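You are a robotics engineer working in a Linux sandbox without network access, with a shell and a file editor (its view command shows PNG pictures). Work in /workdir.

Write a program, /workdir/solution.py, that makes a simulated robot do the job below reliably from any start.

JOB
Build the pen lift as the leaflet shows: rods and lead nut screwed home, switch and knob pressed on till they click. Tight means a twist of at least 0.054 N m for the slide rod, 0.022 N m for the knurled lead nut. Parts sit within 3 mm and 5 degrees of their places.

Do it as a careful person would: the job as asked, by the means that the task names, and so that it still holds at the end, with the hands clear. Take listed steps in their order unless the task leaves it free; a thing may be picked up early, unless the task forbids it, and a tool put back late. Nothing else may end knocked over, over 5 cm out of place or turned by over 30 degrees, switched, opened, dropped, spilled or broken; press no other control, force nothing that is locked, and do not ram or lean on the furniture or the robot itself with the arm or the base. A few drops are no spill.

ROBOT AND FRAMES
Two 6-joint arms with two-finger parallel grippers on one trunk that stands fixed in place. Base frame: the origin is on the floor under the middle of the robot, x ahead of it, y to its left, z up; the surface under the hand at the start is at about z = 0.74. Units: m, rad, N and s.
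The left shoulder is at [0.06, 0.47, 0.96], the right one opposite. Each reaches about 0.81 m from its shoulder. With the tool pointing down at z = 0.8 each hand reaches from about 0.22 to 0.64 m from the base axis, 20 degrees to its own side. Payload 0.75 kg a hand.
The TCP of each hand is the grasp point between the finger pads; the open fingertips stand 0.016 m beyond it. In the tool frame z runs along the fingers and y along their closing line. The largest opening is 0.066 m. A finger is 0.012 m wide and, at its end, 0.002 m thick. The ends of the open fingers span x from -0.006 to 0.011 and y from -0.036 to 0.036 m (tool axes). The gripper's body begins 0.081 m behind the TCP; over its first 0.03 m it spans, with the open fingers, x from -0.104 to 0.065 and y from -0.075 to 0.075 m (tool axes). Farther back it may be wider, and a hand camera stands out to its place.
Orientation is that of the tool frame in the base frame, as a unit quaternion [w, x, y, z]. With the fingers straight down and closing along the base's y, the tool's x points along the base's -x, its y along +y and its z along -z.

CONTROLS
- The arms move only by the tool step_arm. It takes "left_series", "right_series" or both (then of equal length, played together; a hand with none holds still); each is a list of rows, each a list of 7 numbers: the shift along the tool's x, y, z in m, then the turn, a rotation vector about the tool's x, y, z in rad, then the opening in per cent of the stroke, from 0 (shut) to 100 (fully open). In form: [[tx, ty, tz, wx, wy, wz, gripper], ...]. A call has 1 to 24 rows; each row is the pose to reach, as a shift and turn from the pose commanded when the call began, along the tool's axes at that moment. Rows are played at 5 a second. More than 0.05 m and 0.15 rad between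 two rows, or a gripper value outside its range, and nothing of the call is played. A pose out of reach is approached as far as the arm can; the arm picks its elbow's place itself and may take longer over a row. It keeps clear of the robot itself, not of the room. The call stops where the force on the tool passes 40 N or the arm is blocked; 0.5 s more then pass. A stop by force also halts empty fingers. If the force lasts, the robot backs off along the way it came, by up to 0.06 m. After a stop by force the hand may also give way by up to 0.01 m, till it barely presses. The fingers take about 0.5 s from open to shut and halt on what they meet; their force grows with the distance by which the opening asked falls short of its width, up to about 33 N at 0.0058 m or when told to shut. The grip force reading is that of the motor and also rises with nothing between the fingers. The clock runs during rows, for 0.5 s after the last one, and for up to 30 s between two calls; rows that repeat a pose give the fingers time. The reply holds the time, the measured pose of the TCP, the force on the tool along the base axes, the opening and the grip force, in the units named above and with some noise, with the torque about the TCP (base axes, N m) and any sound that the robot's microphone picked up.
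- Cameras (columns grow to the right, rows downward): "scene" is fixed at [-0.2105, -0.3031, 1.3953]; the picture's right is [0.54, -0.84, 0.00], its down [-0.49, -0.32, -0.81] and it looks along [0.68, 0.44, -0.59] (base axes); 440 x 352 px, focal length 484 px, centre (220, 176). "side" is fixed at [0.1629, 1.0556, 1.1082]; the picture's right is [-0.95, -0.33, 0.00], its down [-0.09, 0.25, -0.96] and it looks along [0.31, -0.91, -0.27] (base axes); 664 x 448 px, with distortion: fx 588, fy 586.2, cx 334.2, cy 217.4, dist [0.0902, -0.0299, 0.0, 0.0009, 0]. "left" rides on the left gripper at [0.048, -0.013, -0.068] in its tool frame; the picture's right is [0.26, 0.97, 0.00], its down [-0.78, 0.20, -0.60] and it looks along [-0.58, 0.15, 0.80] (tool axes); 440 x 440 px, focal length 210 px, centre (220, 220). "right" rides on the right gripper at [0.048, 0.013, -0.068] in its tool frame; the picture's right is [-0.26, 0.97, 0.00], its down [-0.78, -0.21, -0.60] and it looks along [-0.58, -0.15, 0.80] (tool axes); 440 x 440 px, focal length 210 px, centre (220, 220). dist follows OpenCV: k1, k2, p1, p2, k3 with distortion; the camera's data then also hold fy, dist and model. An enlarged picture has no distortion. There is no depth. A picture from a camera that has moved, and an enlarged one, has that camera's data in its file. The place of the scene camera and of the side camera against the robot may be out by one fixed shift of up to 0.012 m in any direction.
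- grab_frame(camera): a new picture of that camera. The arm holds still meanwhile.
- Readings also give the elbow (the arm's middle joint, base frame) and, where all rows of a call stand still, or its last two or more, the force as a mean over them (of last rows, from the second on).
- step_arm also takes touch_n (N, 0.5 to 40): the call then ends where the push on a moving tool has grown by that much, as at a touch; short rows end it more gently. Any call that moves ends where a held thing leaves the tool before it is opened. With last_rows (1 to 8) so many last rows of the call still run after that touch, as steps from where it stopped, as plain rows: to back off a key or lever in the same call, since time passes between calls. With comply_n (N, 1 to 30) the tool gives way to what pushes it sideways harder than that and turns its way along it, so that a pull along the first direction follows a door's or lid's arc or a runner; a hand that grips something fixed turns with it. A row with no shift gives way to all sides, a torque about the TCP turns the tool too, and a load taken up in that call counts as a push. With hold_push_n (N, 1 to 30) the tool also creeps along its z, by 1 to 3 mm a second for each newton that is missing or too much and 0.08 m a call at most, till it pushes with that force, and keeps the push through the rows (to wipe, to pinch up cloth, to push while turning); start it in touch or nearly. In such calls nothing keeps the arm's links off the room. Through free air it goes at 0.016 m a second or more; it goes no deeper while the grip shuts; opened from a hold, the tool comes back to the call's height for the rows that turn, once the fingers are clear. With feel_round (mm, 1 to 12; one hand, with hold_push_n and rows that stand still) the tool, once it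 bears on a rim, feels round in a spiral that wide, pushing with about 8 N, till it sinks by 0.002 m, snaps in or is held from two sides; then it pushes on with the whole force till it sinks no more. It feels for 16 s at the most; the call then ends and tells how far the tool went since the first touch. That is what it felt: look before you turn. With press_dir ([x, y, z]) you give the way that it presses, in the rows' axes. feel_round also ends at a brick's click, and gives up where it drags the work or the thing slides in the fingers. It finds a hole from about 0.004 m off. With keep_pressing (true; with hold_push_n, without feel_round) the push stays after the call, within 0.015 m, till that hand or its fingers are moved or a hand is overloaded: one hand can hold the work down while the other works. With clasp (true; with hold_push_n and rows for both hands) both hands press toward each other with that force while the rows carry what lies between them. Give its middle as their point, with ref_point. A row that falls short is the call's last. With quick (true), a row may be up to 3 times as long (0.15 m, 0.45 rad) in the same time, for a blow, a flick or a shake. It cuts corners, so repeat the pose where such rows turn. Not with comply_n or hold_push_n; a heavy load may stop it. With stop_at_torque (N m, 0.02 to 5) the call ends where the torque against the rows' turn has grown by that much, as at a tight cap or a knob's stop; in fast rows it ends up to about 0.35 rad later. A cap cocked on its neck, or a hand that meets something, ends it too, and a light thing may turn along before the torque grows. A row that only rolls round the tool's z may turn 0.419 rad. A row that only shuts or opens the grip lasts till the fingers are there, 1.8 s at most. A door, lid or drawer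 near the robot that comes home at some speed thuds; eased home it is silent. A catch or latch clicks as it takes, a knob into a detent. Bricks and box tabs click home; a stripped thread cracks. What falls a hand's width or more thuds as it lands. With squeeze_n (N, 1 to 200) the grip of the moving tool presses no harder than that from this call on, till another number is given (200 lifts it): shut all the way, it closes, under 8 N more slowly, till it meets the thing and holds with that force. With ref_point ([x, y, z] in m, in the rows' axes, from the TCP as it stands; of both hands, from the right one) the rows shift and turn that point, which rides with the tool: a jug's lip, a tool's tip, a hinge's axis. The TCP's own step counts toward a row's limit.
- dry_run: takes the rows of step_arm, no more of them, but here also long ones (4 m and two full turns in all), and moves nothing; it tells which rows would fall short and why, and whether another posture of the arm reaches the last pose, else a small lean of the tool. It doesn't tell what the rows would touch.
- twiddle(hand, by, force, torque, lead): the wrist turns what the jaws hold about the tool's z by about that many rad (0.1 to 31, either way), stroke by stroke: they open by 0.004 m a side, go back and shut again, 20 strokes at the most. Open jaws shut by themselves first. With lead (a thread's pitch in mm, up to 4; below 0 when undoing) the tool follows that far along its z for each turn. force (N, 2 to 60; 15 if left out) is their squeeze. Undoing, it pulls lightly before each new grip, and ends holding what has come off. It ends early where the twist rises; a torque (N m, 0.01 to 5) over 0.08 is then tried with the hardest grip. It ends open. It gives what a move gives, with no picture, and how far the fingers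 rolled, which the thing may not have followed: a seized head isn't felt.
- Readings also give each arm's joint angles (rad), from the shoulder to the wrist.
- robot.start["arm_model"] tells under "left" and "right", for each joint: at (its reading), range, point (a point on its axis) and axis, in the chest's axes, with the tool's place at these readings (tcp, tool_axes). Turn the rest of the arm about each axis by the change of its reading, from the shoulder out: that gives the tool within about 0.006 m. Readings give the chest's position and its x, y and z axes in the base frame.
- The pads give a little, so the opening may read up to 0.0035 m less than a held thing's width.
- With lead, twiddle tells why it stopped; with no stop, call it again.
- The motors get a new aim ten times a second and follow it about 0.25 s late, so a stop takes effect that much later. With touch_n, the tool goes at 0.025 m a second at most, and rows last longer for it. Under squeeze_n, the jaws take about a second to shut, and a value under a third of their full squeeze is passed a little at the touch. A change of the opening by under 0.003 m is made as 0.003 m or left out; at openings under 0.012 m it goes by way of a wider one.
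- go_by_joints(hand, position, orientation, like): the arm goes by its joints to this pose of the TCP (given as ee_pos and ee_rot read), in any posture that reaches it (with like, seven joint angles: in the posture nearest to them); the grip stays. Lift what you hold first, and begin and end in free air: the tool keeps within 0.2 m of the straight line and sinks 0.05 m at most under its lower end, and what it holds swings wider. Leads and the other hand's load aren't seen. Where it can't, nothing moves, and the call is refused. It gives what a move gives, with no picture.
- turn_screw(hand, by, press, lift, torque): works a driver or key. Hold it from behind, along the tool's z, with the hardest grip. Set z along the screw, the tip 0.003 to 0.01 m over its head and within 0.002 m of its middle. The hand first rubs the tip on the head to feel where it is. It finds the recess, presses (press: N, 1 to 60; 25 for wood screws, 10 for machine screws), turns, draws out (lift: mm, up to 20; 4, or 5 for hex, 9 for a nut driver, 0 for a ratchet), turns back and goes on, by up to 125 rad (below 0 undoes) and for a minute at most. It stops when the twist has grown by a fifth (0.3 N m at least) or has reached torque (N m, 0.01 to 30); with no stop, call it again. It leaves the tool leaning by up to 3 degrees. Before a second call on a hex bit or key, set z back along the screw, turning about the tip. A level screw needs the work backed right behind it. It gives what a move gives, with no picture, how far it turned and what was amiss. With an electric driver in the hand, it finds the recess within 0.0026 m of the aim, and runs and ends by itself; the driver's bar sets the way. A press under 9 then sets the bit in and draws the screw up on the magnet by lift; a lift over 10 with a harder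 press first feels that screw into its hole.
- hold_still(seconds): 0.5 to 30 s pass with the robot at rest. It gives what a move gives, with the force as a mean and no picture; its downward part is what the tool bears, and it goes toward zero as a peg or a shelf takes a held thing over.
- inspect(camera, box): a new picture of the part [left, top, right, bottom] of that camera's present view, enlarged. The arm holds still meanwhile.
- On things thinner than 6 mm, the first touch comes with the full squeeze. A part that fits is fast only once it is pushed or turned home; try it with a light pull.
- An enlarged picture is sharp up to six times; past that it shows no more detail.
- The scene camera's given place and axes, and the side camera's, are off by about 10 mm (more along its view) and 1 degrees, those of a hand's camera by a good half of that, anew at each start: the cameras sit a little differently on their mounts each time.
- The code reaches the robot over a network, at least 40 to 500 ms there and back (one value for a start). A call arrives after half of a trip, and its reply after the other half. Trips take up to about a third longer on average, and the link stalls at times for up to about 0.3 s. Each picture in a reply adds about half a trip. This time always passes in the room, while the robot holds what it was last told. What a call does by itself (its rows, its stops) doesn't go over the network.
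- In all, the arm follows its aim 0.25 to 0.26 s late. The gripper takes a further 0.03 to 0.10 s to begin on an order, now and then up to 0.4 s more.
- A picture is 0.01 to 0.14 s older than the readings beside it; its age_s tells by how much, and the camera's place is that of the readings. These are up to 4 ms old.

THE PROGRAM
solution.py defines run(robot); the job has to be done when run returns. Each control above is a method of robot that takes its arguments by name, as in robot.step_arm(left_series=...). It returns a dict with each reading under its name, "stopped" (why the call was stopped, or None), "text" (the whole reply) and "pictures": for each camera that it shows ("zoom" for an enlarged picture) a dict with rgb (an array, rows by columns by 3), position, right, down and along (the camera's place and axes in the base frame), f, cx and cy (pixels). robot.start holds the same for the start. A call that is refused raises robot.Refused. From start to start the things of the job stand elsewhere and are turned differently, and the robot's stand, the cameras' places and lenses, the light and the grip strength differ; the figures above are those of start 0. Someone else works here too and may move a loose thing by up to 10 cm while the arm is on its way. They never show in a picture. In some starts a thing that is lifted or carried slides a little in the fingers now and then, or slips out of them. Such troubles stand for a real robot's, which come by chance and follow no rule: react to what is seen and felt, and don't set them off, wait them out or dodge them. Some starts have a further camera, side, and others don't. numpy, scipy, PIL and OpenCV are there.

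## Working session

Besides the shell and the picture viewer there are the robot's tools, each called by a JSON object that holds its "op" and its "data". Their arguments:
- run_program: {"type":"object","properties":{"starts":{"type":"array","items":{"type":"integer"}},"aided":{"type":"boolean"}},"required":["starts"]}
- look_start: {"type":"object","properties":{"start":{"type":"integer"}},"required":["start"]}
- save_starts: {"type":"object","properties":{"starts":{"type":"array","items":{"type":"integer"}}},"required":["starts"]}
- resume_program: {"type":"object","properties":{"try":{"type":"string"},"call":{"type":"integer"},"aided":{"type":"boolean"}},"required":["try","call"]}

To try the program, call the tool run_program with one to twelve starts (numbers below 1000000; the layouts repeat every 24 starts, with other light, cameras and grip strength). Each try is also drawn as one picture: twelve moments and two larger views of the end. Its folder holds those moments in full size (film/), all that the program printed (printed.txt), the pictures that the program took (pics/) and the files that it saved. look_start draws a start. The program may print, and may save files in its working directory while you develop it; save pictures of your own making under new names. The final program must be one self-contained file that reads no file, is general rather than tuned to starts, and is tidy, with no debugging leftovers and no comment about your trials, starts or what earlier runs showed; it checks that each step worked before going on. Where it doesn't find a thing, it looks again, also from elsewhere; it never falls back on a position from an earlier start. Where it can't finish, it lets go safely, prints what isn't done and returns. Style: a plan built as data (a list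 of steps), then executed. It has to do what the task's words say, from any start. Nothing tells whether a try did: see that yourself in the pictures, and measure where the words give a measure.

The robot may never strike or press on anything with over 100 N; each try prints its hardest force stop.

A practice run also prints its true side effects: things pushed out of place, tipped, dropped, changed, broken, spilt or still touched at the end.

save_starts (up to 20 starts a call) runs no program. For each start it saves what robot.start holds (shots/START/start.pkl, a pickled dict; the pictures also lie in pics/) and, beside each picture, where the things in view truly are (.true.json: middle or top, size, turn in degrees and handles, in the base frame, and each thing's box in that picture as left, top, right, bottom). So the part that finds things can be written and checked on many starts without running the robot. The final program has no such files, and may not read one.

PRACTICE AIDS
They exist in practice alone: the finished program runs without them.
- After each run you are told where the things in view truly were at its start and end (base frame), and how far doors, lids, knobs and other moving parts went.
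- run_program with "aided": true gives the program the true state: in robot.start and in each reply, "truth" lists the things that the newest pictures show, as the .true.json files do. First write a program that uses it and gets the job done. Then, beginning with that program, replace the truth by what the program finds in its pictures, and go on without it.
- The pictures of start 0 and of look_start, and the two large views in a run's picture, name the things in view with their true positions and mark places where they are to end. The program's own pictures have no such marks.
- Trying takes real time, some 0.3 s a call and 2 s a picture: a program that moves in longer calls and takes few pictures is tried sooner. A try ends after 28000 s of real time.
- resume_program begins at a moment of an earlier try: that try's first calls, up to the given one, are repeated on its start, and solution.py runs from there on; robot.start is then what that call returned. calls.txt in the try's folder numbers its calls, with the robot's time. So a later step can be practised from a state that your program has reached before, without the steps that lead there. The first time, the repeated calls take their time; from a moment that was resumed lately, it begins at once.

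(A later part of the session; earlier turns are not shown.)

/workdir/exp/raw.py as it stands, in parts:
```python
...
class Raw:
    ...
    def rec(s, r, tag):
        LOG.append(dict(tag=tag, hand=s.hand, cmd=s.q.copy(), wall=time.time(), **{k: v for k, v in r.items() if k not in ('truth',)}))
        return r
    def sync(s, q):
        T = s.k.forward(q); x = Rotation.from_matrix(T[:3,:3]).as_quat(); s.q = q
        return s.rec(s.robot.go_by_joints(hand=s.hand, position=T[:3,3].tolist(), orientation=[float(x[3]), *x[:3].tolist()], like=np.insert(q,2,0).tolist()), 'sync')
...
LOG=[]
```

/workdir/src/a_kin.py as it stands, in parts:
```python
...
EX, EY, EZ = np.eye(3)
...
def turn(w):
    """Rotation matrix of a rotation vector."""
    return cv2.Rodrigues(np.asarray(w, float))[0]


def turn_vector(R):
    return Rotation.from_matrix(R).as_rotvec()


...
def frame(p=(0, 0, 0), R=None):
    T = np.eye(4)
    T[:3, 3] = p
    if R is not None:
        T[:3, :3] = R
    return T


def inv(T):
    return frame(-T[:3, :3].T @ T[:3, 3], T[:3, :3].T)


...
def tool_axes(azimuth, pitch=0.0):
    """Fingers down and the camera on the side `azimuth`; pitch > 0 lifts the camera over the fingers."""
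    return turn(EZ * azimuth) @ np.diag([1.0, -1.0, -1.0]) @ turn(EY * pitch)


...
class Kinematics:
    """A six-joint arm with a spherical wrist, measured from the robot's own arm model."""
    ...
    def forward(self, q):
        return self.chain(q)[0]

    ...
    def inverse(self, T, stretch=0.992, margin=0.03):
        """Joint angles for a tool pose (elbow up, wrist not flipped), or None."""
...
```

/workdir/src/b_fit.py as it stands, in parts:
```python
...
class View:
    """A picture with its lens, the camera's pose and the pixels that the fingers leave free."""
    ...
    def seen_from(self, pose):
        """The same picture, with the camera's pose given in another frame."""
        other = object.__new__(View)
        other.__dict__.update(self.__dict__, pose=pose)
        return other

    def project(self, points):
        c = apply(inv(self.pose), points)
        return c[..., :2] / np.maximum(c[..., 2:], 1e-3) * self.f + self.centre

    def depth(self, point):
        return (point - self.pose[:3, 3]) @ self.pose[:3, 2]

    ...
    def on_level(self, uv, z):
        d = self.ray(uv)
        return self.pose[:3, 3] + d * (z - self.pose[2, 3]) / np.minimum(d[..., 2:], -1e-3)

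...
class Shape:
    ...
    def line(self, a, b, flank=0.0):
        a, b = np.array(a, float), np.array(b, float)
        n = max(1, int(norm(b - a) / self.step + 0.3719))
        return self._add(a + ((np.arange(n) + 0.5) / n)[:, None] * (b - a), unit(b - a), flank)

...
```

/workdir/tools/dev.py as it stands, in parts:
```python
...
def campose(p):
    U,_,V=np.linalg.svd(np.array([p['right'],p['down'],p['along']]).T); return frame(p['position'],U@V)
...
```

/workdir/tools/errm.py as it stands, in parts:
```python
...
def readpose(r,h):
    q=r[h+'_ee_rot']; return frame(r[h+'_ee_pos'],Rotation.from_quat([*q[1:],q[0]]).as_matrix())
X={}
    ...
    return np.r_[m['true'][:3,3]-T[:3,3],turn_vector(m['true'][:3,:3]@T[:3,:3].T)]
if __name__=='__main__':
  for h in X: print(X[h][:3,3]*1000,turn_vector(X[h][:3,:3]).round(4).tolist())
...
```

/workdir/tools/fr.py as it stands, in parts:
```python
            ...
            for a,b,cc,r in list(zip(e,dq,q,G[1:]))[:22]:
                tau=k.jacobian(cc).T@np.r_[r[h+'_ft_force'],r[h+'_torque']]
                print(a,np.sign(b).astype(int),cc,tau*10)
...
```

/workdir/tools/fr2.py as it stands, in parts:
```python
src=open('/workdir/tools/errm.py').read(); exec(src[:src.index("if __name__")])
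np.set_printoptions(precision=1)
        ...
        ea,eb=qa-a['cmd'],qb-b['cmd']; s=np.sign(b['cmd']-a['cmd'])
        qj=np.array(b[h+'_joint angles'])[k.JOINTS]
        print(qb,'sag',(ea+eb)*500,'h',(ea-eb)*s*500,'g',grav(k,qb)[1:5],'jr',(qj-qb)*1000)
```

```bash
cd /workdir && cat > tools/fr3.py <<'E'
src=open('/workdir/tools/errm.py').read(); exec(src[:src.index("if __name__")])
np.set_printoptions(precision=1)
D=pickle.load(open('runs/008_start0/log.pkl','rb'));h='left'
k=Kinematics(D['start'],h)
S=[r for r in D['log'] if r['tag'] not in('go','sync')]
T0=readpose(S[0],h); C0=k.forward(S[0]['cmd'])
for r in S:
    T=readpose(r,h); C=k.forward(r['cmd'])
    print(r['tag'],r['clock'],((T[:3,3]-T0[:3,3])-(C[:3,3]-C0[:3,3]))*1000,(np.array(r[h+'_joint angles'])[k.JOINTS]-r['cmd'])*1000)
E
python3 tools/fr3.py
```

```text
pre 3.8 [0. 0. 0.] [-1.5 -1.8 22.6 -3.  -8.4 -4.5]
zero 4.8 [ 0.1 -0.2  0.1] [-1.5 -1.8 20.6 -3.  -6.4 -4.5]
zero 5.9 [ 0.2 -0.4  0.2] [-1.5 -1.8 20.6 -3.  -6.4 -4.5]
zero 6.9 [ 0.2 -0.5  0.1] [-1.5  0.2 18.6 -3.  -6.4 -4.5]
zero 7.9 [ 0.3 -0.7  0.2] [-1.5  0.2 18.6 -3.  -6.4 -4.5]
zero 9.1 [ 0.4 -0.8  0.2] [-1.5  0.2 16.6 -3.  -6.4 -4.5]
zero 10.1 [ 0.5 -0.9  0.3] [-1.5  0.2 16.6 -3.  -6.4 -4.5]
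zero 11.2 [ 0.7 -1.3  0.2] [-1.5  0.2 16.6 -3.  -6.4 -4.5]
zero 12.3 [ 0.8 -1.4  0.2] [-1.5  0.2 16.6 -3.  -6.4 -4.5]
zero 13.3 [ 0.8 -1.5  0.2] [ 0.5  2.2 15.6 -3.  -6.4 -4.5]
zero 14.4 [ 0.8 -1.6  0.1] [ 0.5  2.2 15.6 -3.  -6.4 -4.5]
zero 15.4 [ 0.9 -1.7  0.1] [ 0.5  2.2 15.6 -3.  -6.4 -4.5]
zero 16.5 [ 0.9 -1.7  0.1] [ 0.5  2.2 15.6 -3.  -6.4 -4.5]
zero 17.5 [ 0.9 -1.8  0. ] [ 0.5  2.2 15.6 -3.  -6.4 -4.5]
zero 18.6 [ 0.8 -2.   0.4] [ 0.5  2.2 15.6 -3.  -6.4 -4.5]
zero 19.6 [ 0.8 -2.   0.3] [ 0.5  4.2 13.6 -3.  -6.4 -4.5]
tiny 20.7 [ 0.9 -1.9  0.4] [ 0.1  3.8 14.  -3.4 -6.8 -4.9]
tiny 21.7 [ 1.2 -1.8  0.4] [-0.3  3.4 14.4 -3.8 -7.2 -5.3]
tiny 22.8 [ 0.3 -1.1  0.4] [-0.7  3.  14.8 -3.2 -2.6  1.3]
tiny 23.8 [ 0.5 -1.   0.6] [-1.1  2.6 13.2 -3.6 -3.   0.9]
tiny 24.8 [ 1.2 -1.2 -0.2] [-1.5  5.2 11.6 -4.  -3.4  0.5]
tiny 25.8 [ 1.5 -1.2  0.1] [-1.9  4.8 12.  -4.4 -1.8  0.1]
tiny 26.9 [ 1.7 -1.2  0.2] [-2.3  4.4 11.4 -4.8 -2.2 -0.3]
tiny 27.9 [ 1.7 -1.1  0.3] [-2.7  4.   9.8 -5.2 -2.6 -0.7]
tiny 29.0 [ 1.6 -1.4  0.5] [-1.1  3.6 10.2 -5.6 -3.   0.9]
tiny 30.0 [ 1.3 -1.2 -0.1] [-1.5  7.2  8.6 -4.  -0.4  0.5]
tiny 31.0 [ 1.5 -1.2  0.2] [-1.9  6.8  7.  -4.4  1.2  0.1]
tiny 32.1 [ 1.8 -1.1  0.4] [-2.3  7.4  7.4 -4.8  0.8 -0.3]
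tiny 33.1 [ 2.  -1.   0.4] [-2.7  7.   7.8 -5.2  0.4 -0.7]
tiny 34.2 [ 2.1 -1.   0.3] [-3.1  6.6  7.2 -5.6 -0.  -1.1]
tiny 35.2 [ 2.3 -1.   0.4] [-1.5  6.2  7.6 -6.  -0.4 -1.5]
tiny 36.2 [ 2.2 -1.3  0.4] [-1.9  5.8  8.  -6.4 -0.8 -1.9]
tiny 37.3 [ 2.3 -1.4  0.8] [-1.3  5.4  6.4 -6.8 -1.2 -1.3]
tiny 38.3 [ 2.5 -1.3  0.9] [-1.7  7.   6.8 -7.2 -1.6 -1.7]
tiny 39.3 [ 2.6 -1.4  0.9] [-2.1  6.6  7.2 -7.6 -2.  -2.1]
tiny 40.5 [ 2.1 -1.7  0.7] [-0.5  6.2  7.6 -6.  -2.4 -0.5]
tiny 41.5 [ 2.3 -1.6  0.7] [-0.9  5.8  8.  -6.4 -2.8 -0.9]
tiny 42.5 [ 2.3 -1.3  0.7] [-1.3  5.4  8.4 -5.8 -3.2 -1.3]
tiny 43.5 [ 2.3 -1.3  0.7] [-1.7  5.   8.8 -6.2 -1.6 -1.7]
tiny 44.5 [ 2.5 -1.2  0.7] [-2.1  6.6  7.2 -6.6 -2.  -2.1]
tiny 45.5 [ 2.5 -1.   0.7] [-2.5  6.2  7.6 -7.  -2.4 -2.5]
small 46.8 [ 2.3 -1.   0.4] [-1.5  4.2  9.6 -7.  -4.4 -4.5]
small 48.0 [ 0.9 -1.2 -0.5] [-3.5  5.2 11.6  0.  -1.4 -4.5]
small 49.3 [ 2.  -0.5 -0.7] [-5.5  7.2 11.6 -2.  -1.4 -6.5]
small 50.6 [ 2.3  0.1 -0.2] [-5.5  5.2 12.6 -4.  -3.4 -8.5]
small 51.8 [ 2.1 -0.  -1. ] [-3.5  8.2  8.6 -4.  -0.4 -9.5]
small 53.1 [ 2.  -0.3 -0.6] [-2.5  6.2 10.6 -6.  -2.4 -7.5]
small 54.4 [ 2.4  0.1 -0.4] [-4.5  6.2 11.6 -8.  -4.4 -9.5]
small 55.7 [ 1.6 -1.1 -0.7] [-2.5  9.2  6.6 -2.   2.6 -8.5]
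small 57.0 [ 2.1 -1.2 -0.5] [-3.5  9.2  8.6 -0.  -1.4 -8.5]
small 58.3 [ 2.8 -0.3 -0.2] [ -5.5   7.2  10.6  -2.   -3.4 -10.5]
small 59.5 [ 2.5  0.2 -0.2] [ -5.5   5.2  10.6  -4.   -2.4 -10.5]
small 60.8 [ 2.3 -0.2 -0.3] [-3.5  4.2 12.6 -6.  -4.4 -9.5]
small 62.0 [ 2.2 -0.6 -0.1] [-2.5  4.2 12.6 -8.  -6.4 -7.5]
small 63.4 [ 1.1 -0.7 -0.5] [-4.5  6.2 11.6 -0.  -1.4 -6.5]
small 64.6 [ 1.8 -0.5 -0. ] [-4.5  5.2 13.6 -2.  -3.4 -8.5]
relax 65.9 [ 1.7 -2.9 -6.6] [-1.5 25.2  3.6  1.  -0.4 -5.5]
zero2 66.9 [ 1.8 -2.9 -6.4] [-1.5 25.2  3.6  1.  -0.4 -5.5]
zero2 68.0 [ 1.9 -2.9 -6.3] [-1.5 25.2  3.6  1.  -0.4 -5.5]
zero2 69.0 [ 1.8 -2.9 -6.3] [-1.5 25.2  1.6  1.   1.6 -5.5]
zero2 70.1 [ 1.9 -2.9 -6.2] [-1.5 25.2  1.6  1.   1.6 -5.5]
zero2 71.2 [ 1.9 -2.9 -6.1] [-1.5 24.2  1.6  1.   1.6 -5.5]
zero2 72.2 [ 2.  -2.9 -6. ] [-1.5 24.2  1.6  1.   1.6 -5.5]
zero2 73.2 [ 2.  -2.9 -5.9] [-1.5 24.2  1.6  1.   1.6 -5.5]
zero2 74.2 [ 2.1 -2.9 -5.9] [-1.5 24.2  1.6  1.   1.6 -5.5]
zero2 75.2 [ 2.1 -2.9 -5.8] [-1.5 24.2  1.6  1.   1.6 -5.5]
zero2 76.3 [ 2.5 -3.2 -5.9] [-1.5 24.2  1.6  1.   1.6 -5.5]
rep 79.1 [ 1.8 -1.1 -0.4] [-2.5  9.2  6.6 -3.   1.6 -8.5]
rep 82.0 [ 1.  -1.  -0.3] [-2.5  5.2 11.6 -2.   0.6 -8.5]
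rep 84.9 [ 1.  -0.3 -1.2] [-2.5  5.2 15.6 -2.  -5.4 -8.5]
rep 87.8 [ 1.3  1.6 -0.9] [ -8.5   4.2  16.6   0.   -3.4 -15.5]
rep 90.8 [ 2.5  0.8 -0.7] [-6.5  5.2 13.6 -3.  -5.4 -6.5]
rep 93.7 [ 2.7 -0.2 -0.9] [-2.5  9.2  8.6 -9.  -1.4 -9.5]
rep 96.6 [ 1.7 -0.1 -1.1] [-2.5  7.2 13.6 -5.  -3.4 -9.5]
rep 99.6 [ 0.6 -0.1 -1.8] [-1.5  4.2 20.6 -5.  -8.4 -4.5]
rep 102.4 [ 2.   0.4 -1.2] [-4.5  7.2 13.6 -3.  -3.4 -8.5]
rep 105.3 [ 1.2  0.9 -1.8] [-6.5  4.2 18.6 -2.  -8.4 -9.5]
```

```bash
cd /workdir && cat > exp/e5.py <<'E'
def play(s,qs,tag,g=100):
    T0=inv(s.k.forward(s.q)); rows=[]
    for q in qs:
        T=T0@s.k.forward(q); rows.append([*T[:3,3].tolist(),*turn_vector(T[:3,:3]).tolist(),g])
    s.q=qs[-1]
    s.rec(s.robot.step_arm(**{s.hand+'_series': rows}),tag)
    p=s.robot.grab_frame(camera=s.hand)['pictures'][s.hand]; LOG[-1]['cam']={k:v for k,v in p.items() if k!='rgb'}
def run(robot):
    a=Raw(robot,'left'); import os
    n=int(os.getcwd().split('start')[-1])//24
    try:
        q0=a.k.inverse(frame([0.42,0.2,0.96],tool_axes(np.pi))); H=np.array([6,30,15,8,8,8])*1e-3
        for j in [(0,3),(1,4),(2,5)][n]:
            a.sync(q0)
            play(a,[q0+H*s for s in np.repeat(np.linspace(1.5,0,12)*(-1)**np.arange(12),2)],'pre')
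            for i in range(5): play(a,[a.q]*5,'zero')
            for i in range(40): play(a,[a.q+np.eye(6)[j]*(0.001 if i or j!=1 else 0.012)]*2,'j%d'%j)
    finally:
        pickle.dump(dict(log=LOG,start=robot.start),open('log.pkl','wb'))
E
cat src/a_kin.py exp/raw.py exp/e5.py > solution.py
cat > tools/plot.py <<'E'
import numpy as np,cv2
COL=[(0,0,255),(0,160,0),(255,0,0),(0,170,200),(200,0,200),(200,170,0),(0,0,0),(128,128,128)]
def plot(Y,title='',W=440,H=260,x=None,dots=False):
    Y=np.array(Y,float); Y=Y.reshape(len(Y),-1); im=np.full((H,W,3),255,np.uint8); lo,hi=np.nanmin(Y),np.nanmax(Y)+1e-9
    x=np.arange(len(Y)) if x is None else np.array(x,float)
    st=10**np.floor(np.log10((hi-lo)/2.5)); st*= 5 if (hi-lo)/st>20 else 2 if (hi-lo)/st>10 else 1
    fy=lambda v:H-12-(v-lo)/(hi-lo)*(H-28); fx=lambda v:32+(v-x.min())/(np.ptp(x)+1e-9)*(W-38)
    for v in np.arange(np.ceil(lo/st)*st,hi,st):
        cv2.line(im,(30,int(fy(v))),(W,int(fy(v))),(220,220,220)); cv2.putText(im,'%g'%round(v,6),(0,int(fy(v))+3),0,0.33,(0,0,0))
    for k in range(Y.shape[1]):
        P=np.c_[fx(x),fy(Y[:,k])]; P=P[np.isfinite(P).all(1)].astype(np.int32)
        if not dots: cv2.polylines(im,[P],False,COL[k%8],1,cv2.LINE_AA)
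        for p in P: cv2.circle(im,tuple(p.tolist()),2 if dots else 1,COL[k%8],-1)
    cv2.putText(im,title+' x:%.3g..%.3g'%(x.min(),x.max()),(35,11),0,0.4,(0,0,0)); return im
def grid(ims,cols,out='/workdir/view/m.png'):
    while len(ims)%cols: ims.append(ims[0]*0)
    cv2.imwrite(out,np.vstack([np.hstack(ims[i:i+cols]) for i in range(0,len(ims),cols)]))
E
```

```text
(no output)
```

{"op": "run_program", "data": {"starts": [0,24,48], "aided": true}}

```text
start 0: the program crashed; ended at 3 s after 3 calls; force stops 0; side effects: none; picture: runs/009_start0/film.png
truly, at the start (base frame, m): pen lift base middle [0.507, 0.233, 0.755], turned -102.0 degrees; lead screw motor middle [0.67, 0.546, 0.817], turned -27.0 degrees; pen carriage middle [0.373, 0.44, 0.759], turned -90.0 degrees; stop sleeve middle [0.504, 0.496, 0.766], turned -147.0 degrees; linear bearing middle [0.298, -0.144, 0.754], turned -13.0 degrees; rubber bumper middle [0.47, 0.058, 0.754], turned -90.0 degrees; stop sleeve middle [0.443, 0.473, 0.766], turned -90.0 degrees; linear bearing middle [0.409, -0.076, 0.763], turned 63.0 degrees; rubber bumper middle [0.47, 0.0, 0.754], turned -90.0 degrees; top bridge middle [0.406, 0.055, 0.763], turned -153.0 degrees; red-sealed bearing middle [0.47, -0.056, 0.758], turned -90.0 degrees; plotter pen middle [0.447, 0.386, 0.803], turned -90.0 degrees; copper pen weight middle [0.609, 0.165, 0.747], turned -172.0 degrees; slide rod middle [0.511, 0.453, 0.81], turned -90.0 degrees; slide rod middle [0.511, 0.388, 0.81], turned -90.0 degrees; knurled lead nut middle [0.272, -0.073, 0.748], turned 53.0 degrees
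truly, at the end (base frame, m): pen lift base middle [0.507, 0.233, 0.755], turned -102.0 degrees; lead screw motor middle [0.67, 0.546, 0.817], turned -27.0 degrees; pen carriage middle [0.373, 0.44, 0.759], turned -90.0 degrees; stop sleeve middle [0.504, 0.496, 0.766], turned -147.0 degrees; linear bearing middle [0.298, -0.144, 0.754], turned -13.0 degrees; rubber bumper middle [0.47, 0.058, 0.754], turned -90.0 degrees; stop sleeve middle [0.443, 0.473, 0.766], turned -90.0 degrees; linear bearing middle [0.409, -0.076, 0.763], turned 63.0 degrees; rubber bumper middle [0.47, 0.0, 0.754], turned -90.0 degrees; top bridge middle [0.406, 0.055, 0.763], turned -153.0 degrees; red-sealed bearing middle [0.47, -0.056, 0.758], turned -90.0 degrees; plotter pen middle [0.447, 0.386, 0.803], turned -90.0 degrees; copper pen weight middle [0.609, 0.165, 0.747], turned -172.0 degrees; slide rod middle [0.511, 0.453, 0.81], turned -90.0 degrees; slide rod middle [0.511, 0.388, 0.81], turned -90.0 degrees; knurled lead nut middle [0.272, -0.073, 0.748], turned 53.0 degrees
Traceback (most recent call last):
  File "solution.py", line 182, in run
    play(a,[q0+H*s for s in np.repeat(np.linspace(1.5,0,12)*(-1)**np.arange(12),2)],'pre')
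    ~~~~^^^^^^^^^^^^^^^^^^^^^^^^^^^^^^^^^^^^^^^^^^^^^^^^^^^^^^^^^^^^^^^^^^^^^^^^^^^^^^^^^^
  File "solution.py", line 173, in play
    s.rec(s.robot.step_arm(**{s.hand+'_series': rows}),tag)
          ~~~~~~~~~~~~~~~~^^^^^^^^^^^^^^^^^^^^^^^^^^^^
Refused: row 3 steps farther than a row can; nothing moved

start 24: the program crashed; ended at 2 s after 3 calls; force stops 0; side effects: none; picture: runs/009_start24/film.png
truly, at the start (base frame, m): pen lift base middle [0.507, 0.233, 0.755], turned -102.0 degrees; lead screw motor middle [0.67, 0.546, 0.817], turned -27.0 degrees; pen carriage middle [0.373, 0.44, 0.759], turned -90.0 degrees; stop sleeve middle [0.504, 0.496, 0.766], turned -147.0 degrees; linear bearing middle [0.298, -0.144, 0.754], turned -13.0 degrees; rubber bumper middle [0.47, 0.058, 0.754], turned -90.0 degrees; stop sleeve middle [0.443, 0.473, 0.766], turned -90.0 degrees; linear bearing middle [0.409, -0.076, 0.763], turned 63.0 degrees; rubber bumper middle [0.47, 0.0, 0.754], turned -90.0 degrees; top bridge middle [0.406, 0.055, 0.763], turned -153.0 degrees; red-sealed bearing middle [0.47, -0.056, 0.758], turned -90.0 degrees; plotter pen middle [0.447, 0.386, 0.803], turned -90.0 degrees; copper pen weight middle [0.609, 0.165, 0.747], turned -172.0 degrees; slide rod middle [0.511, 0.453, 0.81], turned -90.0 degrees; slide rod middle [0.511, 0.388, 0.81], turned -90.0 degrees; knurled lead nut middle [0.272, -0.073, 0.748], turned 53.0 degrees
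truly, at the end (base frame, m): pen lift base middle [0.507, 0.233, 0.755], turned -102.0 degrees; lead screw motor middle [0.67, 0.546, 0.817], turned -27.0 degrees; pen carriage middle [0.373, 0.44, 0.759], turned -90.0 degrees; stop sleeve middle [0.504, 0.496, 0.766], turned -147.0 degrees; linear bearing middle [0.298, -0.144, 0.754], turned -13.0 degrees; rubber bumper middle [0.47, 0.058, 0.754], turned -90.0 degrees; stop sleeve middle [0.443, 0.473, 0.766], turned -90.0 degrees; linear bearing middle [0.409, -0.076, 0.763], turned 63.0 degrees; rubber bumper middle [0.47, 0.0, 0.754], turned -90.0 degrees; top bridge middle [0.406, 0.055, 0.763], turned -153.0 degrees; red-sealed bearing middle [0.47, -0.056, 0.758], turned -90.0 degrees; plotter pen middle [0.447, 0.386, 0.803], turned -90.0 degrees; copper pen weight middle [0.609, 0.165, 0.747], turned -172.0 degrees; slide rod middle [0.511, 0.453, 0.81], turned -90.0 degrees; slide rod middle [0.511, 0.388, 0.81], turned -90.0 degrees; knurled lead nut middle [0.272, -0.073, 0.748], turned 53.0 degrees
Traceback (most recent call last):
  File "solution.py", line 182, in run
    play(a,[q0+H*s for s in np.repeat(np.linspace(1.5,0,12)*(-1)**np.arange(12),2)],'pre')
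    ~~~~^^^^^^^^^^^^^^^^^^^^^^^^^^^^^^^^^^^^^^^^^^^^^^^^^^^^^^^^^^^^^^^^^^^^^^^^^^^^^^^^^^
  File "solution.py", line 173, in play
    s.rec(s.robot.step_arm(**{s.hand+'_series': rows}),tag)
          ~~~~~~~~~~~~~~~~^^^^^^^^^^^^^^^^^^^^^^^^^^^^
Refused: row 3 steps farther than a row can; nothing moved

start 48: the program crashed; ended at 3 s after 3 calls; force stops 0; side effects: none; picture: runs/009_start48/film.png
truly, at the start (base frame, m): pen lift base middle [0.507, 0.233, 0.755], turned -102.0 degrees; lead screw motor middle [0.67, 0.546, 0.817], turned -27.0 degrees; pen carriage middle [0.373, 0.44, 0.759], turned -90.0 degrees; stop sleeve middle [0.504, 0.496, 0.766], turned -147.0 degrees; linear bearing middle [0.298, -0.144, 0.754], turned -13.0 degrees; rubber bumper middle [0.47, 0.058, 0.754], turned -90.0 degrees; stop sleeve middle [0.443, 0.473, 0.766], turned -90.0 degrees; linear bearing middle [0.409, -0.076, 0.763], turned 63.0 degrees; rubber bumper middle [0.47, 0.0, 0.754], turned -90.0 degrees; top bridge middle [0.406, 0.055, 0.763], turned -153.0 degrees; red-sealed bearing middle [0.47, -0.056, 0.758], turned -90.0 degrees; plotter pen middle [0.447, 0.386, 0.803], turned -90.0 degrees; copper pen weight middle [0.609, 0.165, 0.747], turned -172.0 degrees; slide rod middle [0.511, 0.453, 0.81], turned -90.0 degrees; slide rod middle [0.511, 0.388, 0.81], turned -90.0 degrees; knurled lead nut middle [0.272, -0.073, 0.748], turned 53.0 degrees
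truly, at the end (base frame, m): pen lift base middle [0.507, 0.233, 0.755], turned -102.0 degrees; lead screw motor middle [0.67, 0.546, 0.817], turned -27.0 degrees; pen carriage middle [0.373, 0.44, 0.759], turned -90.0 degrees; stop sleeve middle [0.504, 0.496, 0.766], turned -147.0 degrees; linear bearing middle [0.298, -0.144, 0.754], turned -13.0 degrees; rubber bumper middle [0.47, 0.058, 0.754], turned -90.0 degrees; stop sleeve middle [0.443, 0.473, 0.766], turned -90.0 degrees; linear bearing middle [0.409, -0.076, 0.763], turned 63.0 degrees; rubber bumper middle [0.47, 0.0, 0.754], turned -90.0 degrees; top bridge middle [0.406, 0.055, 0.763], turned -153.0 degrees; red-sealed bearing middle [0.47, -0.056, 0.758], turned -90.0 degrees; plotter pen middle [0.447, 0.386, 0.803], turned -90.0 degrees; copper pen weight middle [0.609, 0.165, 0.747], turned -172.0 degrees; slide rod middle [0.511, 0.453, 0.81], turned -90.0 degrees; slide rod middle [0.511, 0.388, 0.81], turned -90.0 degrees; knurled lead nut middle [0.272, -0.073, 0.748], turned 53.0 degrees
Traceback (most recent call last):
  File "solution.py", line 182, in run
    play(a,[q0+H*s for s in np.repeat(np.linspace(1.5,0,12)*(-1)**np.arange(12),2)],'pre')
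    ~~~~^^^^^^^^^^^^^^^^^^^^^^^^^^^^^^^^^^^^^^^^^^^^^^^^^^^^^^^^^^^^^^^^^^^^^^^^^^^^^^^^^^
  File "solution.py", line 173, in play
    s.rec(s.robot.step_arm(**{s.hand+'_series': rows}),tag)
          ~~~~~~~~~~~~~~~~^^^^^^^^^^^^^^^^^^^^^^^^^^^^
Refused: row 3 steps farther than a row can; nothing moved
```

```bash
cd /workdir && cat > tools/fr4.py <<'E'
src=open('/workdir/tools/errm.py').read(); exec(src[:src.index("if __name__")])
from plot import *
ims=[]
for n in (0,24,48):
  D=pickle.load(open(f'runs/009_start{n}/log.pkl','rb'));h='left'
  k=Kinematics(D['start'],h)
  S=[r for r in D['log'] if r['tag'] not in('go','sync')]
  for B in (S[:46],S[46:]):
    Q=np.array([k.inverse(campose(r['cam'])@inv(X[h]),1,-1) for r in B]); C=np.array([r['cmd'] for r in B])
    ims.append(plot((Q-C)*1000,B[-1]['tag']+' q-cmd'))
    ims.append(plot((Q-Q[0])*1000,B[-1]['tag']+' q'))
grid(ims,4)
E
python3 tools/fr4.py
```

```text
Traceback (most recent call last):
  File "/workdir/tools/fr4.py", line 10, in <module>
    ims.append(plot((Q-C)*1000,B[-1]['tag']+' q-cmd'))
                               ~^^^^
IndexError: list index out of range
```

View /workdir/view/m.png

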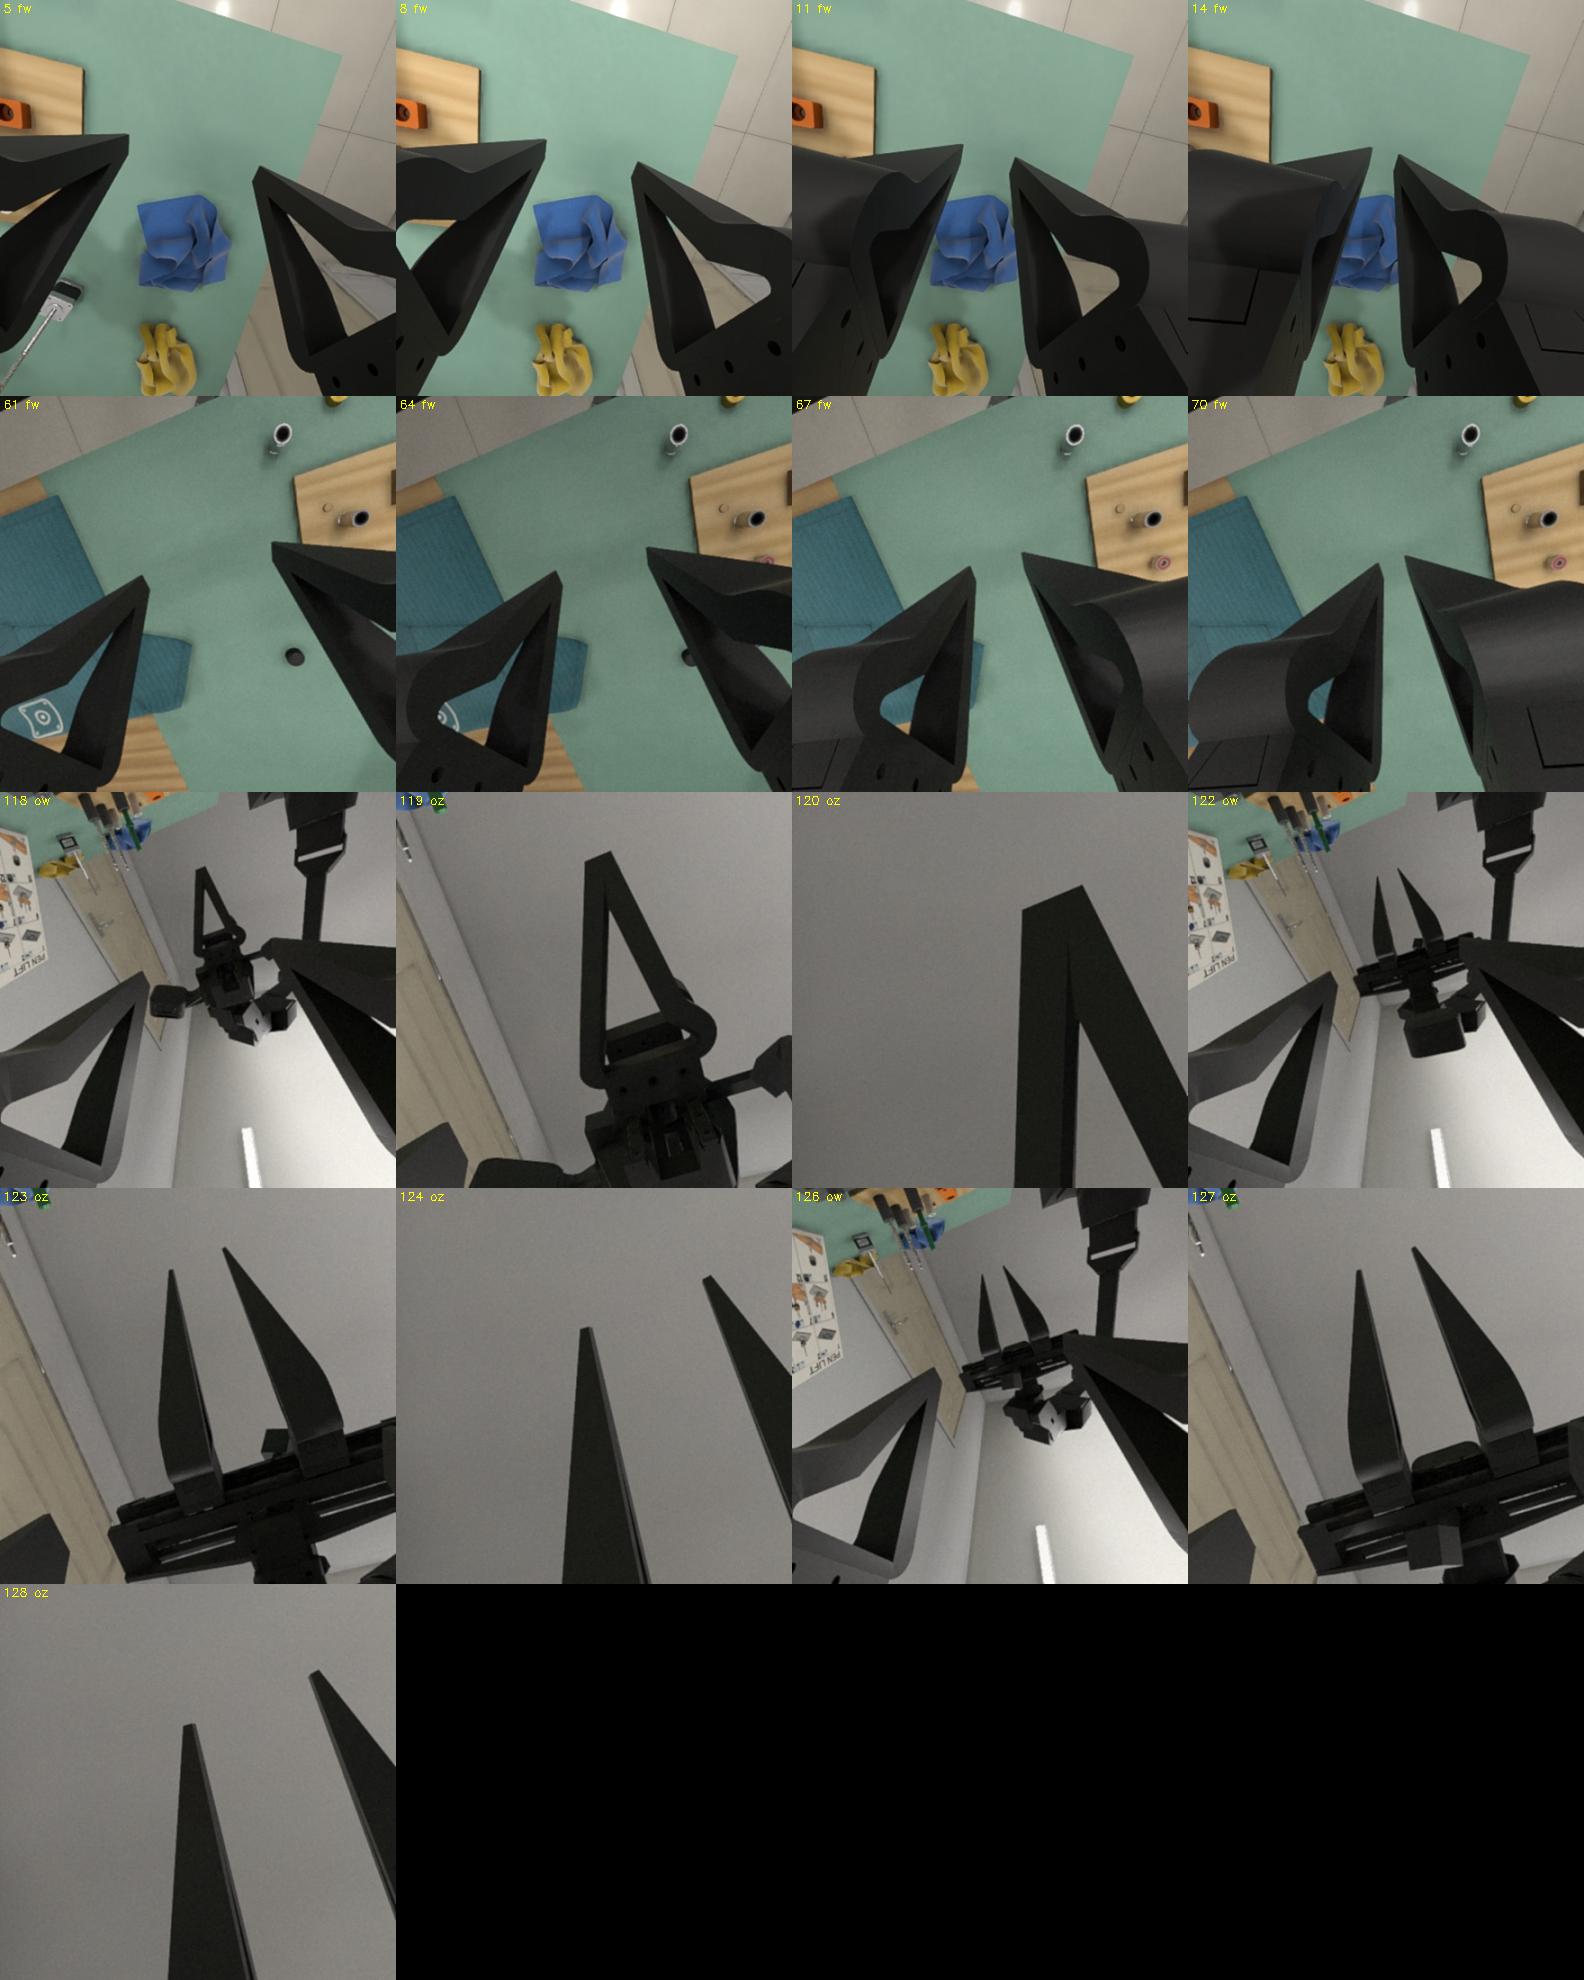

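```bash
cd /workdir && sed -i 's/np.linspace(1.5,0,12)/np.linspace(1.1,0,12)/; s/for j in \[(0,3),(1,4),(2,5)\]\[n\]/for j in range(6)/; s/range(40)/range(30)/' exp/e5.py && cat src/a_kin.py exp/raw.py exp/e5.py > solution.py; rm -rf runs/009*
```

```text
(no output)
```

{"op": "run_program", "data": {"starts": [0], "aided": true}}

```text
start 0: the program ran to its end; ended at 432 s after 439 calls; force stops 0; side effects: none; picture: runs/010_start0/film.png
truly, at the start (base frame, m): pen lift base middle [0.507, 0.233, 0.755], turned -102.0 degrees; lead screw motor middle [0.67, 0.546, 0.817], turned -27.0 degrees; pen carriage middle [0.373, 0.44, 0.759], turned -90.0 degrees; stop sleeve middle [0.504, 0.496, 0.766], turned -147.0 degrees; linear bearing middle [0.298, -0.144, 0.754], turned -13.0 degrees; rubber bumper middle [0.47, 0.058, 0.754], turned -90.0 degrees; stop sleeve middle [0.443, 0.473, 0.766], turned -90.0 degrees; linear bearing middle [0.409, -0.076, 0.763], turned 63.0 degrees; rubber bumper middle [0.47, 0.0, 0.754], turned -90.0 degrees; top bridge middle [0.406, 0.055, 0.763], turned -153.0 degrees; red-sealed bearing middle [0.47, -0.056, 0.758], turned -90.0 degrees; plotter pen middle [0.447, 0.386, 0.803], turned -90.0 degrees; copper pen weight middle [0.609, 0.165, 0.747], turned -172.0 degrees; slide rod middle [0.511, 0.453, 0.81], turned -90.0 degrees; slide rod middle [0.511, 0.388, 0.81], turned -90.0 degrees; knurled lead nut middle [0.272, -0.073, 0.748], turned 53.0 degrees
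truly, at the end (base frame, m): pen lift base middle [0.507, 0.233, 0.755], turned -102.0 degrees; lead screw motor middle [0.67, 0.546, 0.817], turned -27.0 degrees; pen carriage middle [0.373, 0.44, 0.759], turned -90.0 degrees; stop sleeve middle [0.504, 0.496, 0.766], turned -147.0 degrees; linear bearing middle [0.298, -0.144, 0.754], turned -13.0 degrees; rubber bumper middle [0.47, 0.058, 0.754], turned -90.0 degrees; stop sleeve middle [0.443, 0.473, 0.766], turned -90.0 degrees; linear bearing middle [0.409, -0.076, 0.763], turned 63.0 degrees; rubber bumper middle [0.47, 0.0, 0.754], turned -90.0 degrees; top bridge middle [0.406, 0.055, 0.763], turned -153.0 degrees; red-sealed bearing middle [0.47, -0.056, 0.758], turned -90.0 degrees; plotter pen middle [0.447, 0.386, 0.803], turned -90.0 degrees; copper pen weight middle [0.609, 0.165, 0.747], turned -172.0 degrees; slide rod middle [0.511, 0.453, 0.81], turned -90.0 degrees; slide rod middle [0.511, 0.388, 0.81], turned -90.0 degrees; knurled lead nut middle [0.272, -0.073, 0.748], turned 53.0 degrees
```

```bash
cd /workdir && rm view/m.png; cat > tools/fr4.py <<'E'
src=open('/workdir/tools/errm.py').read(); exec(src[:src.index("if __name__")])
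from plot import *
ims=[]
D=pickle.load(open(f'runs/010_start0/log.pkl','rb'));h='left'
k=Kinematics(D['start'],h)
S=[r for r in D['log'] if r['tag'] not in('go','sync')]
for j in range(6):
    B=S[j*36:j*36+36]
    Q=np.array([k.inverse(campose(r['cam'])@inv(X[h]),1,-1) for r in B]); C=np.array([r['cmd'] for r in B])
    ims.append(plot((Q-C)*1000,B[-1]['tag']+' q-cmd',380,240))
    ims.append(plot((Q-Q[0])*1000,B[-1]['tag']+' q',380,240))
grid(ims,4)
E
python3 tools/fr4.py
```

```text
(no output)
```

View /workdir/view/m.png

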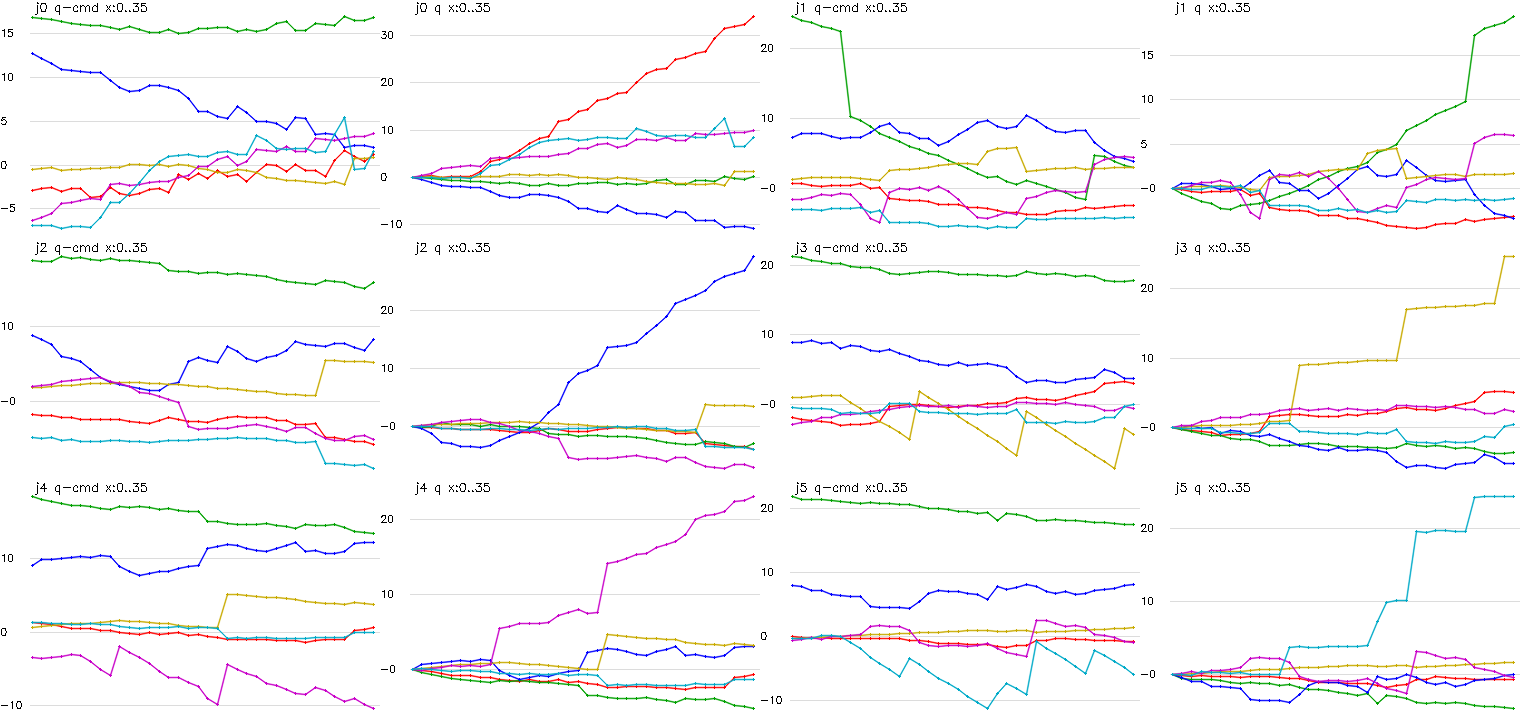

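```bash
cd /workdir && rm view/m.png; ls runs/010_start0/pics | head -8; ls runs/010_start0/pics | wc -l; cat > tools/fr5.py <<'E'
src=open('/workdir/tools/errm.py').read(); exec(src[:src.index("if __name__")])
from plot import *
ims=[]
D=pickle.load(open(f'runs/010_start0/log.pkl','rb'));h='left'
k=Kinematics(D['start'],h)
S=[r for r in D['log'] if r['tag'] not in('go','sync')]
F=[f for f in sorted(glob.glob('runs/010_start0/pics/*left.png')) if '000_' not in f]; print(len(F),len(S))
dq=np.array([13,1,6,-47,-11,-5])*1e-3
for j in range(6):
    B=S[j*36:j*36+36]; out=[];raw=[]
    for r,f in zip(B,F[j*36:]):
        q=k.inverse(campose(r['cam'])@inv(X[h]),1,-1); v=View(dict(r['cam'],rgb=cv2.imread(f)),k.forward(q+dq)@X[h])
        g=cv2.cvtColor(v.rgb,cv2.COLOR_BGR2GRAY)
        if r is B[0]:
            g0,v0=g,v; c=v.project(np.array([0.507,0.233,0.755])); m=np.zeros_like(g); cv2.circle(m,tuple(c.astype(int).tolist()),50,255,-1)
            p0=cv2.goodFeaturesToTrack(g,30,0.02,4,mask=m); P=v.on_level(p0[:,0],0.755)
        p1,st,_=cv2.calcOpticalFlowPyrLK(g0,g,p0,None,winSize=(13,13),maxLevel=2)
        s=v.depth(P).mean()/v.f*1000
        out.append(np.r_[np.median(p1[:,0]-v.project(P),0)*s, np.median(v.project(P)-v.seen_from(k.forward(r['cmd']+dq)@X[h]).project(P),0)*s])
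    out=np.array(out); ims.append(plot(out-out[0],'j%d true-read(r,g) read-cmd(b,y) mm'%j,400,240))
grid(ims,3)
E
python3 tools/fr5.py
```

```text
000_left.json
000_left.png
000_right.json
000_right.png
000_scene.json
000_scene.png
000_side.json
000_side.png
440
216 216
```

View /workdir/view/m.png

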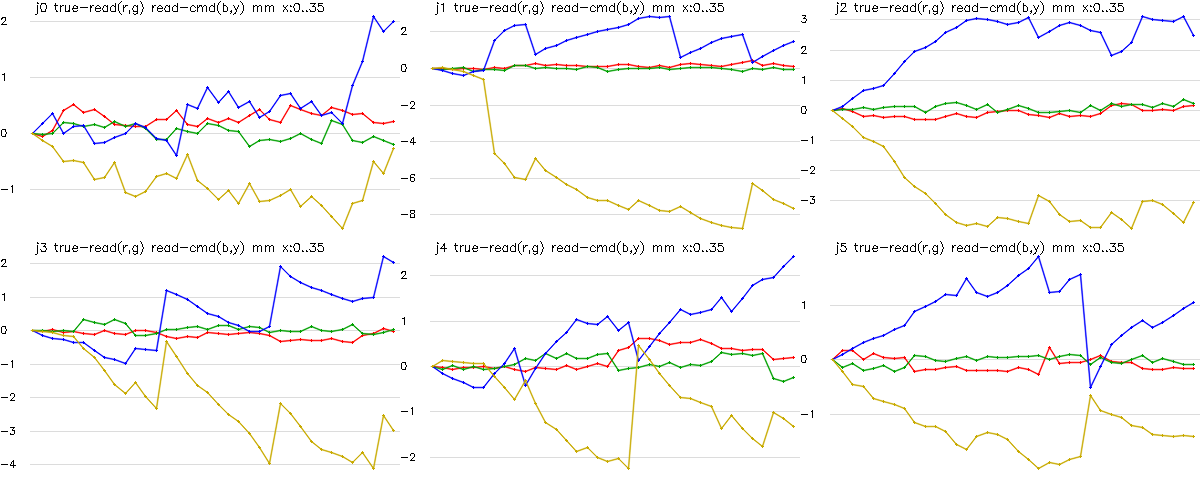

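```bash
cd /workdir && rm view/m.png; cat > tools/fr6.py <<'E'
src=open('/workdir/tools/errm.py').read(); exec(src[:src.index("if __name__")])
from plot import *
ims=[]
D=pickle.load(open(f'runs/010_start0/log.pkl','rb'));h='left'
k=Kinematics(D['start'],h)
S=[r for r in D['log'] if r['tag'] not in('go','sync')]
for j in range(6):
    B=S[j*36:j*36+36]
    R0=turn(EZ*k.side*B[0]['cmd'][0])
    T=[campose(r['cam'])@inv(X[h]) for r in B]; C=[k.forward(r['cmd']) for r in B]
    ims.append(plot([(t[:3,3]-c[:3,3]+[0,0,.01])@R0*1000 for t,c in zip(T,C)],B[-1]['tag']+' pos rad,tan,z',330,170))
    ims.append(plot([turn_vector(t[:3,:3]@c[:3,:3].T)@R0*1000 for t,c in zip(T,C)],' rot',330,170))
    ims.append(plot([(np.array(r[h+'_joint angles'])[k.JOINTS]-np.array(B[0][h+'_joint angles'])[k.JOINTS])*1000 for r in B],' joints',330,170))
    ims.append(plot([np.array(r[h+'_ft_force'])@R0 for r in B],' force',330,170))
grid(ims,4)
E
python3 tools/fr6.py
```

```text
(no output)
```

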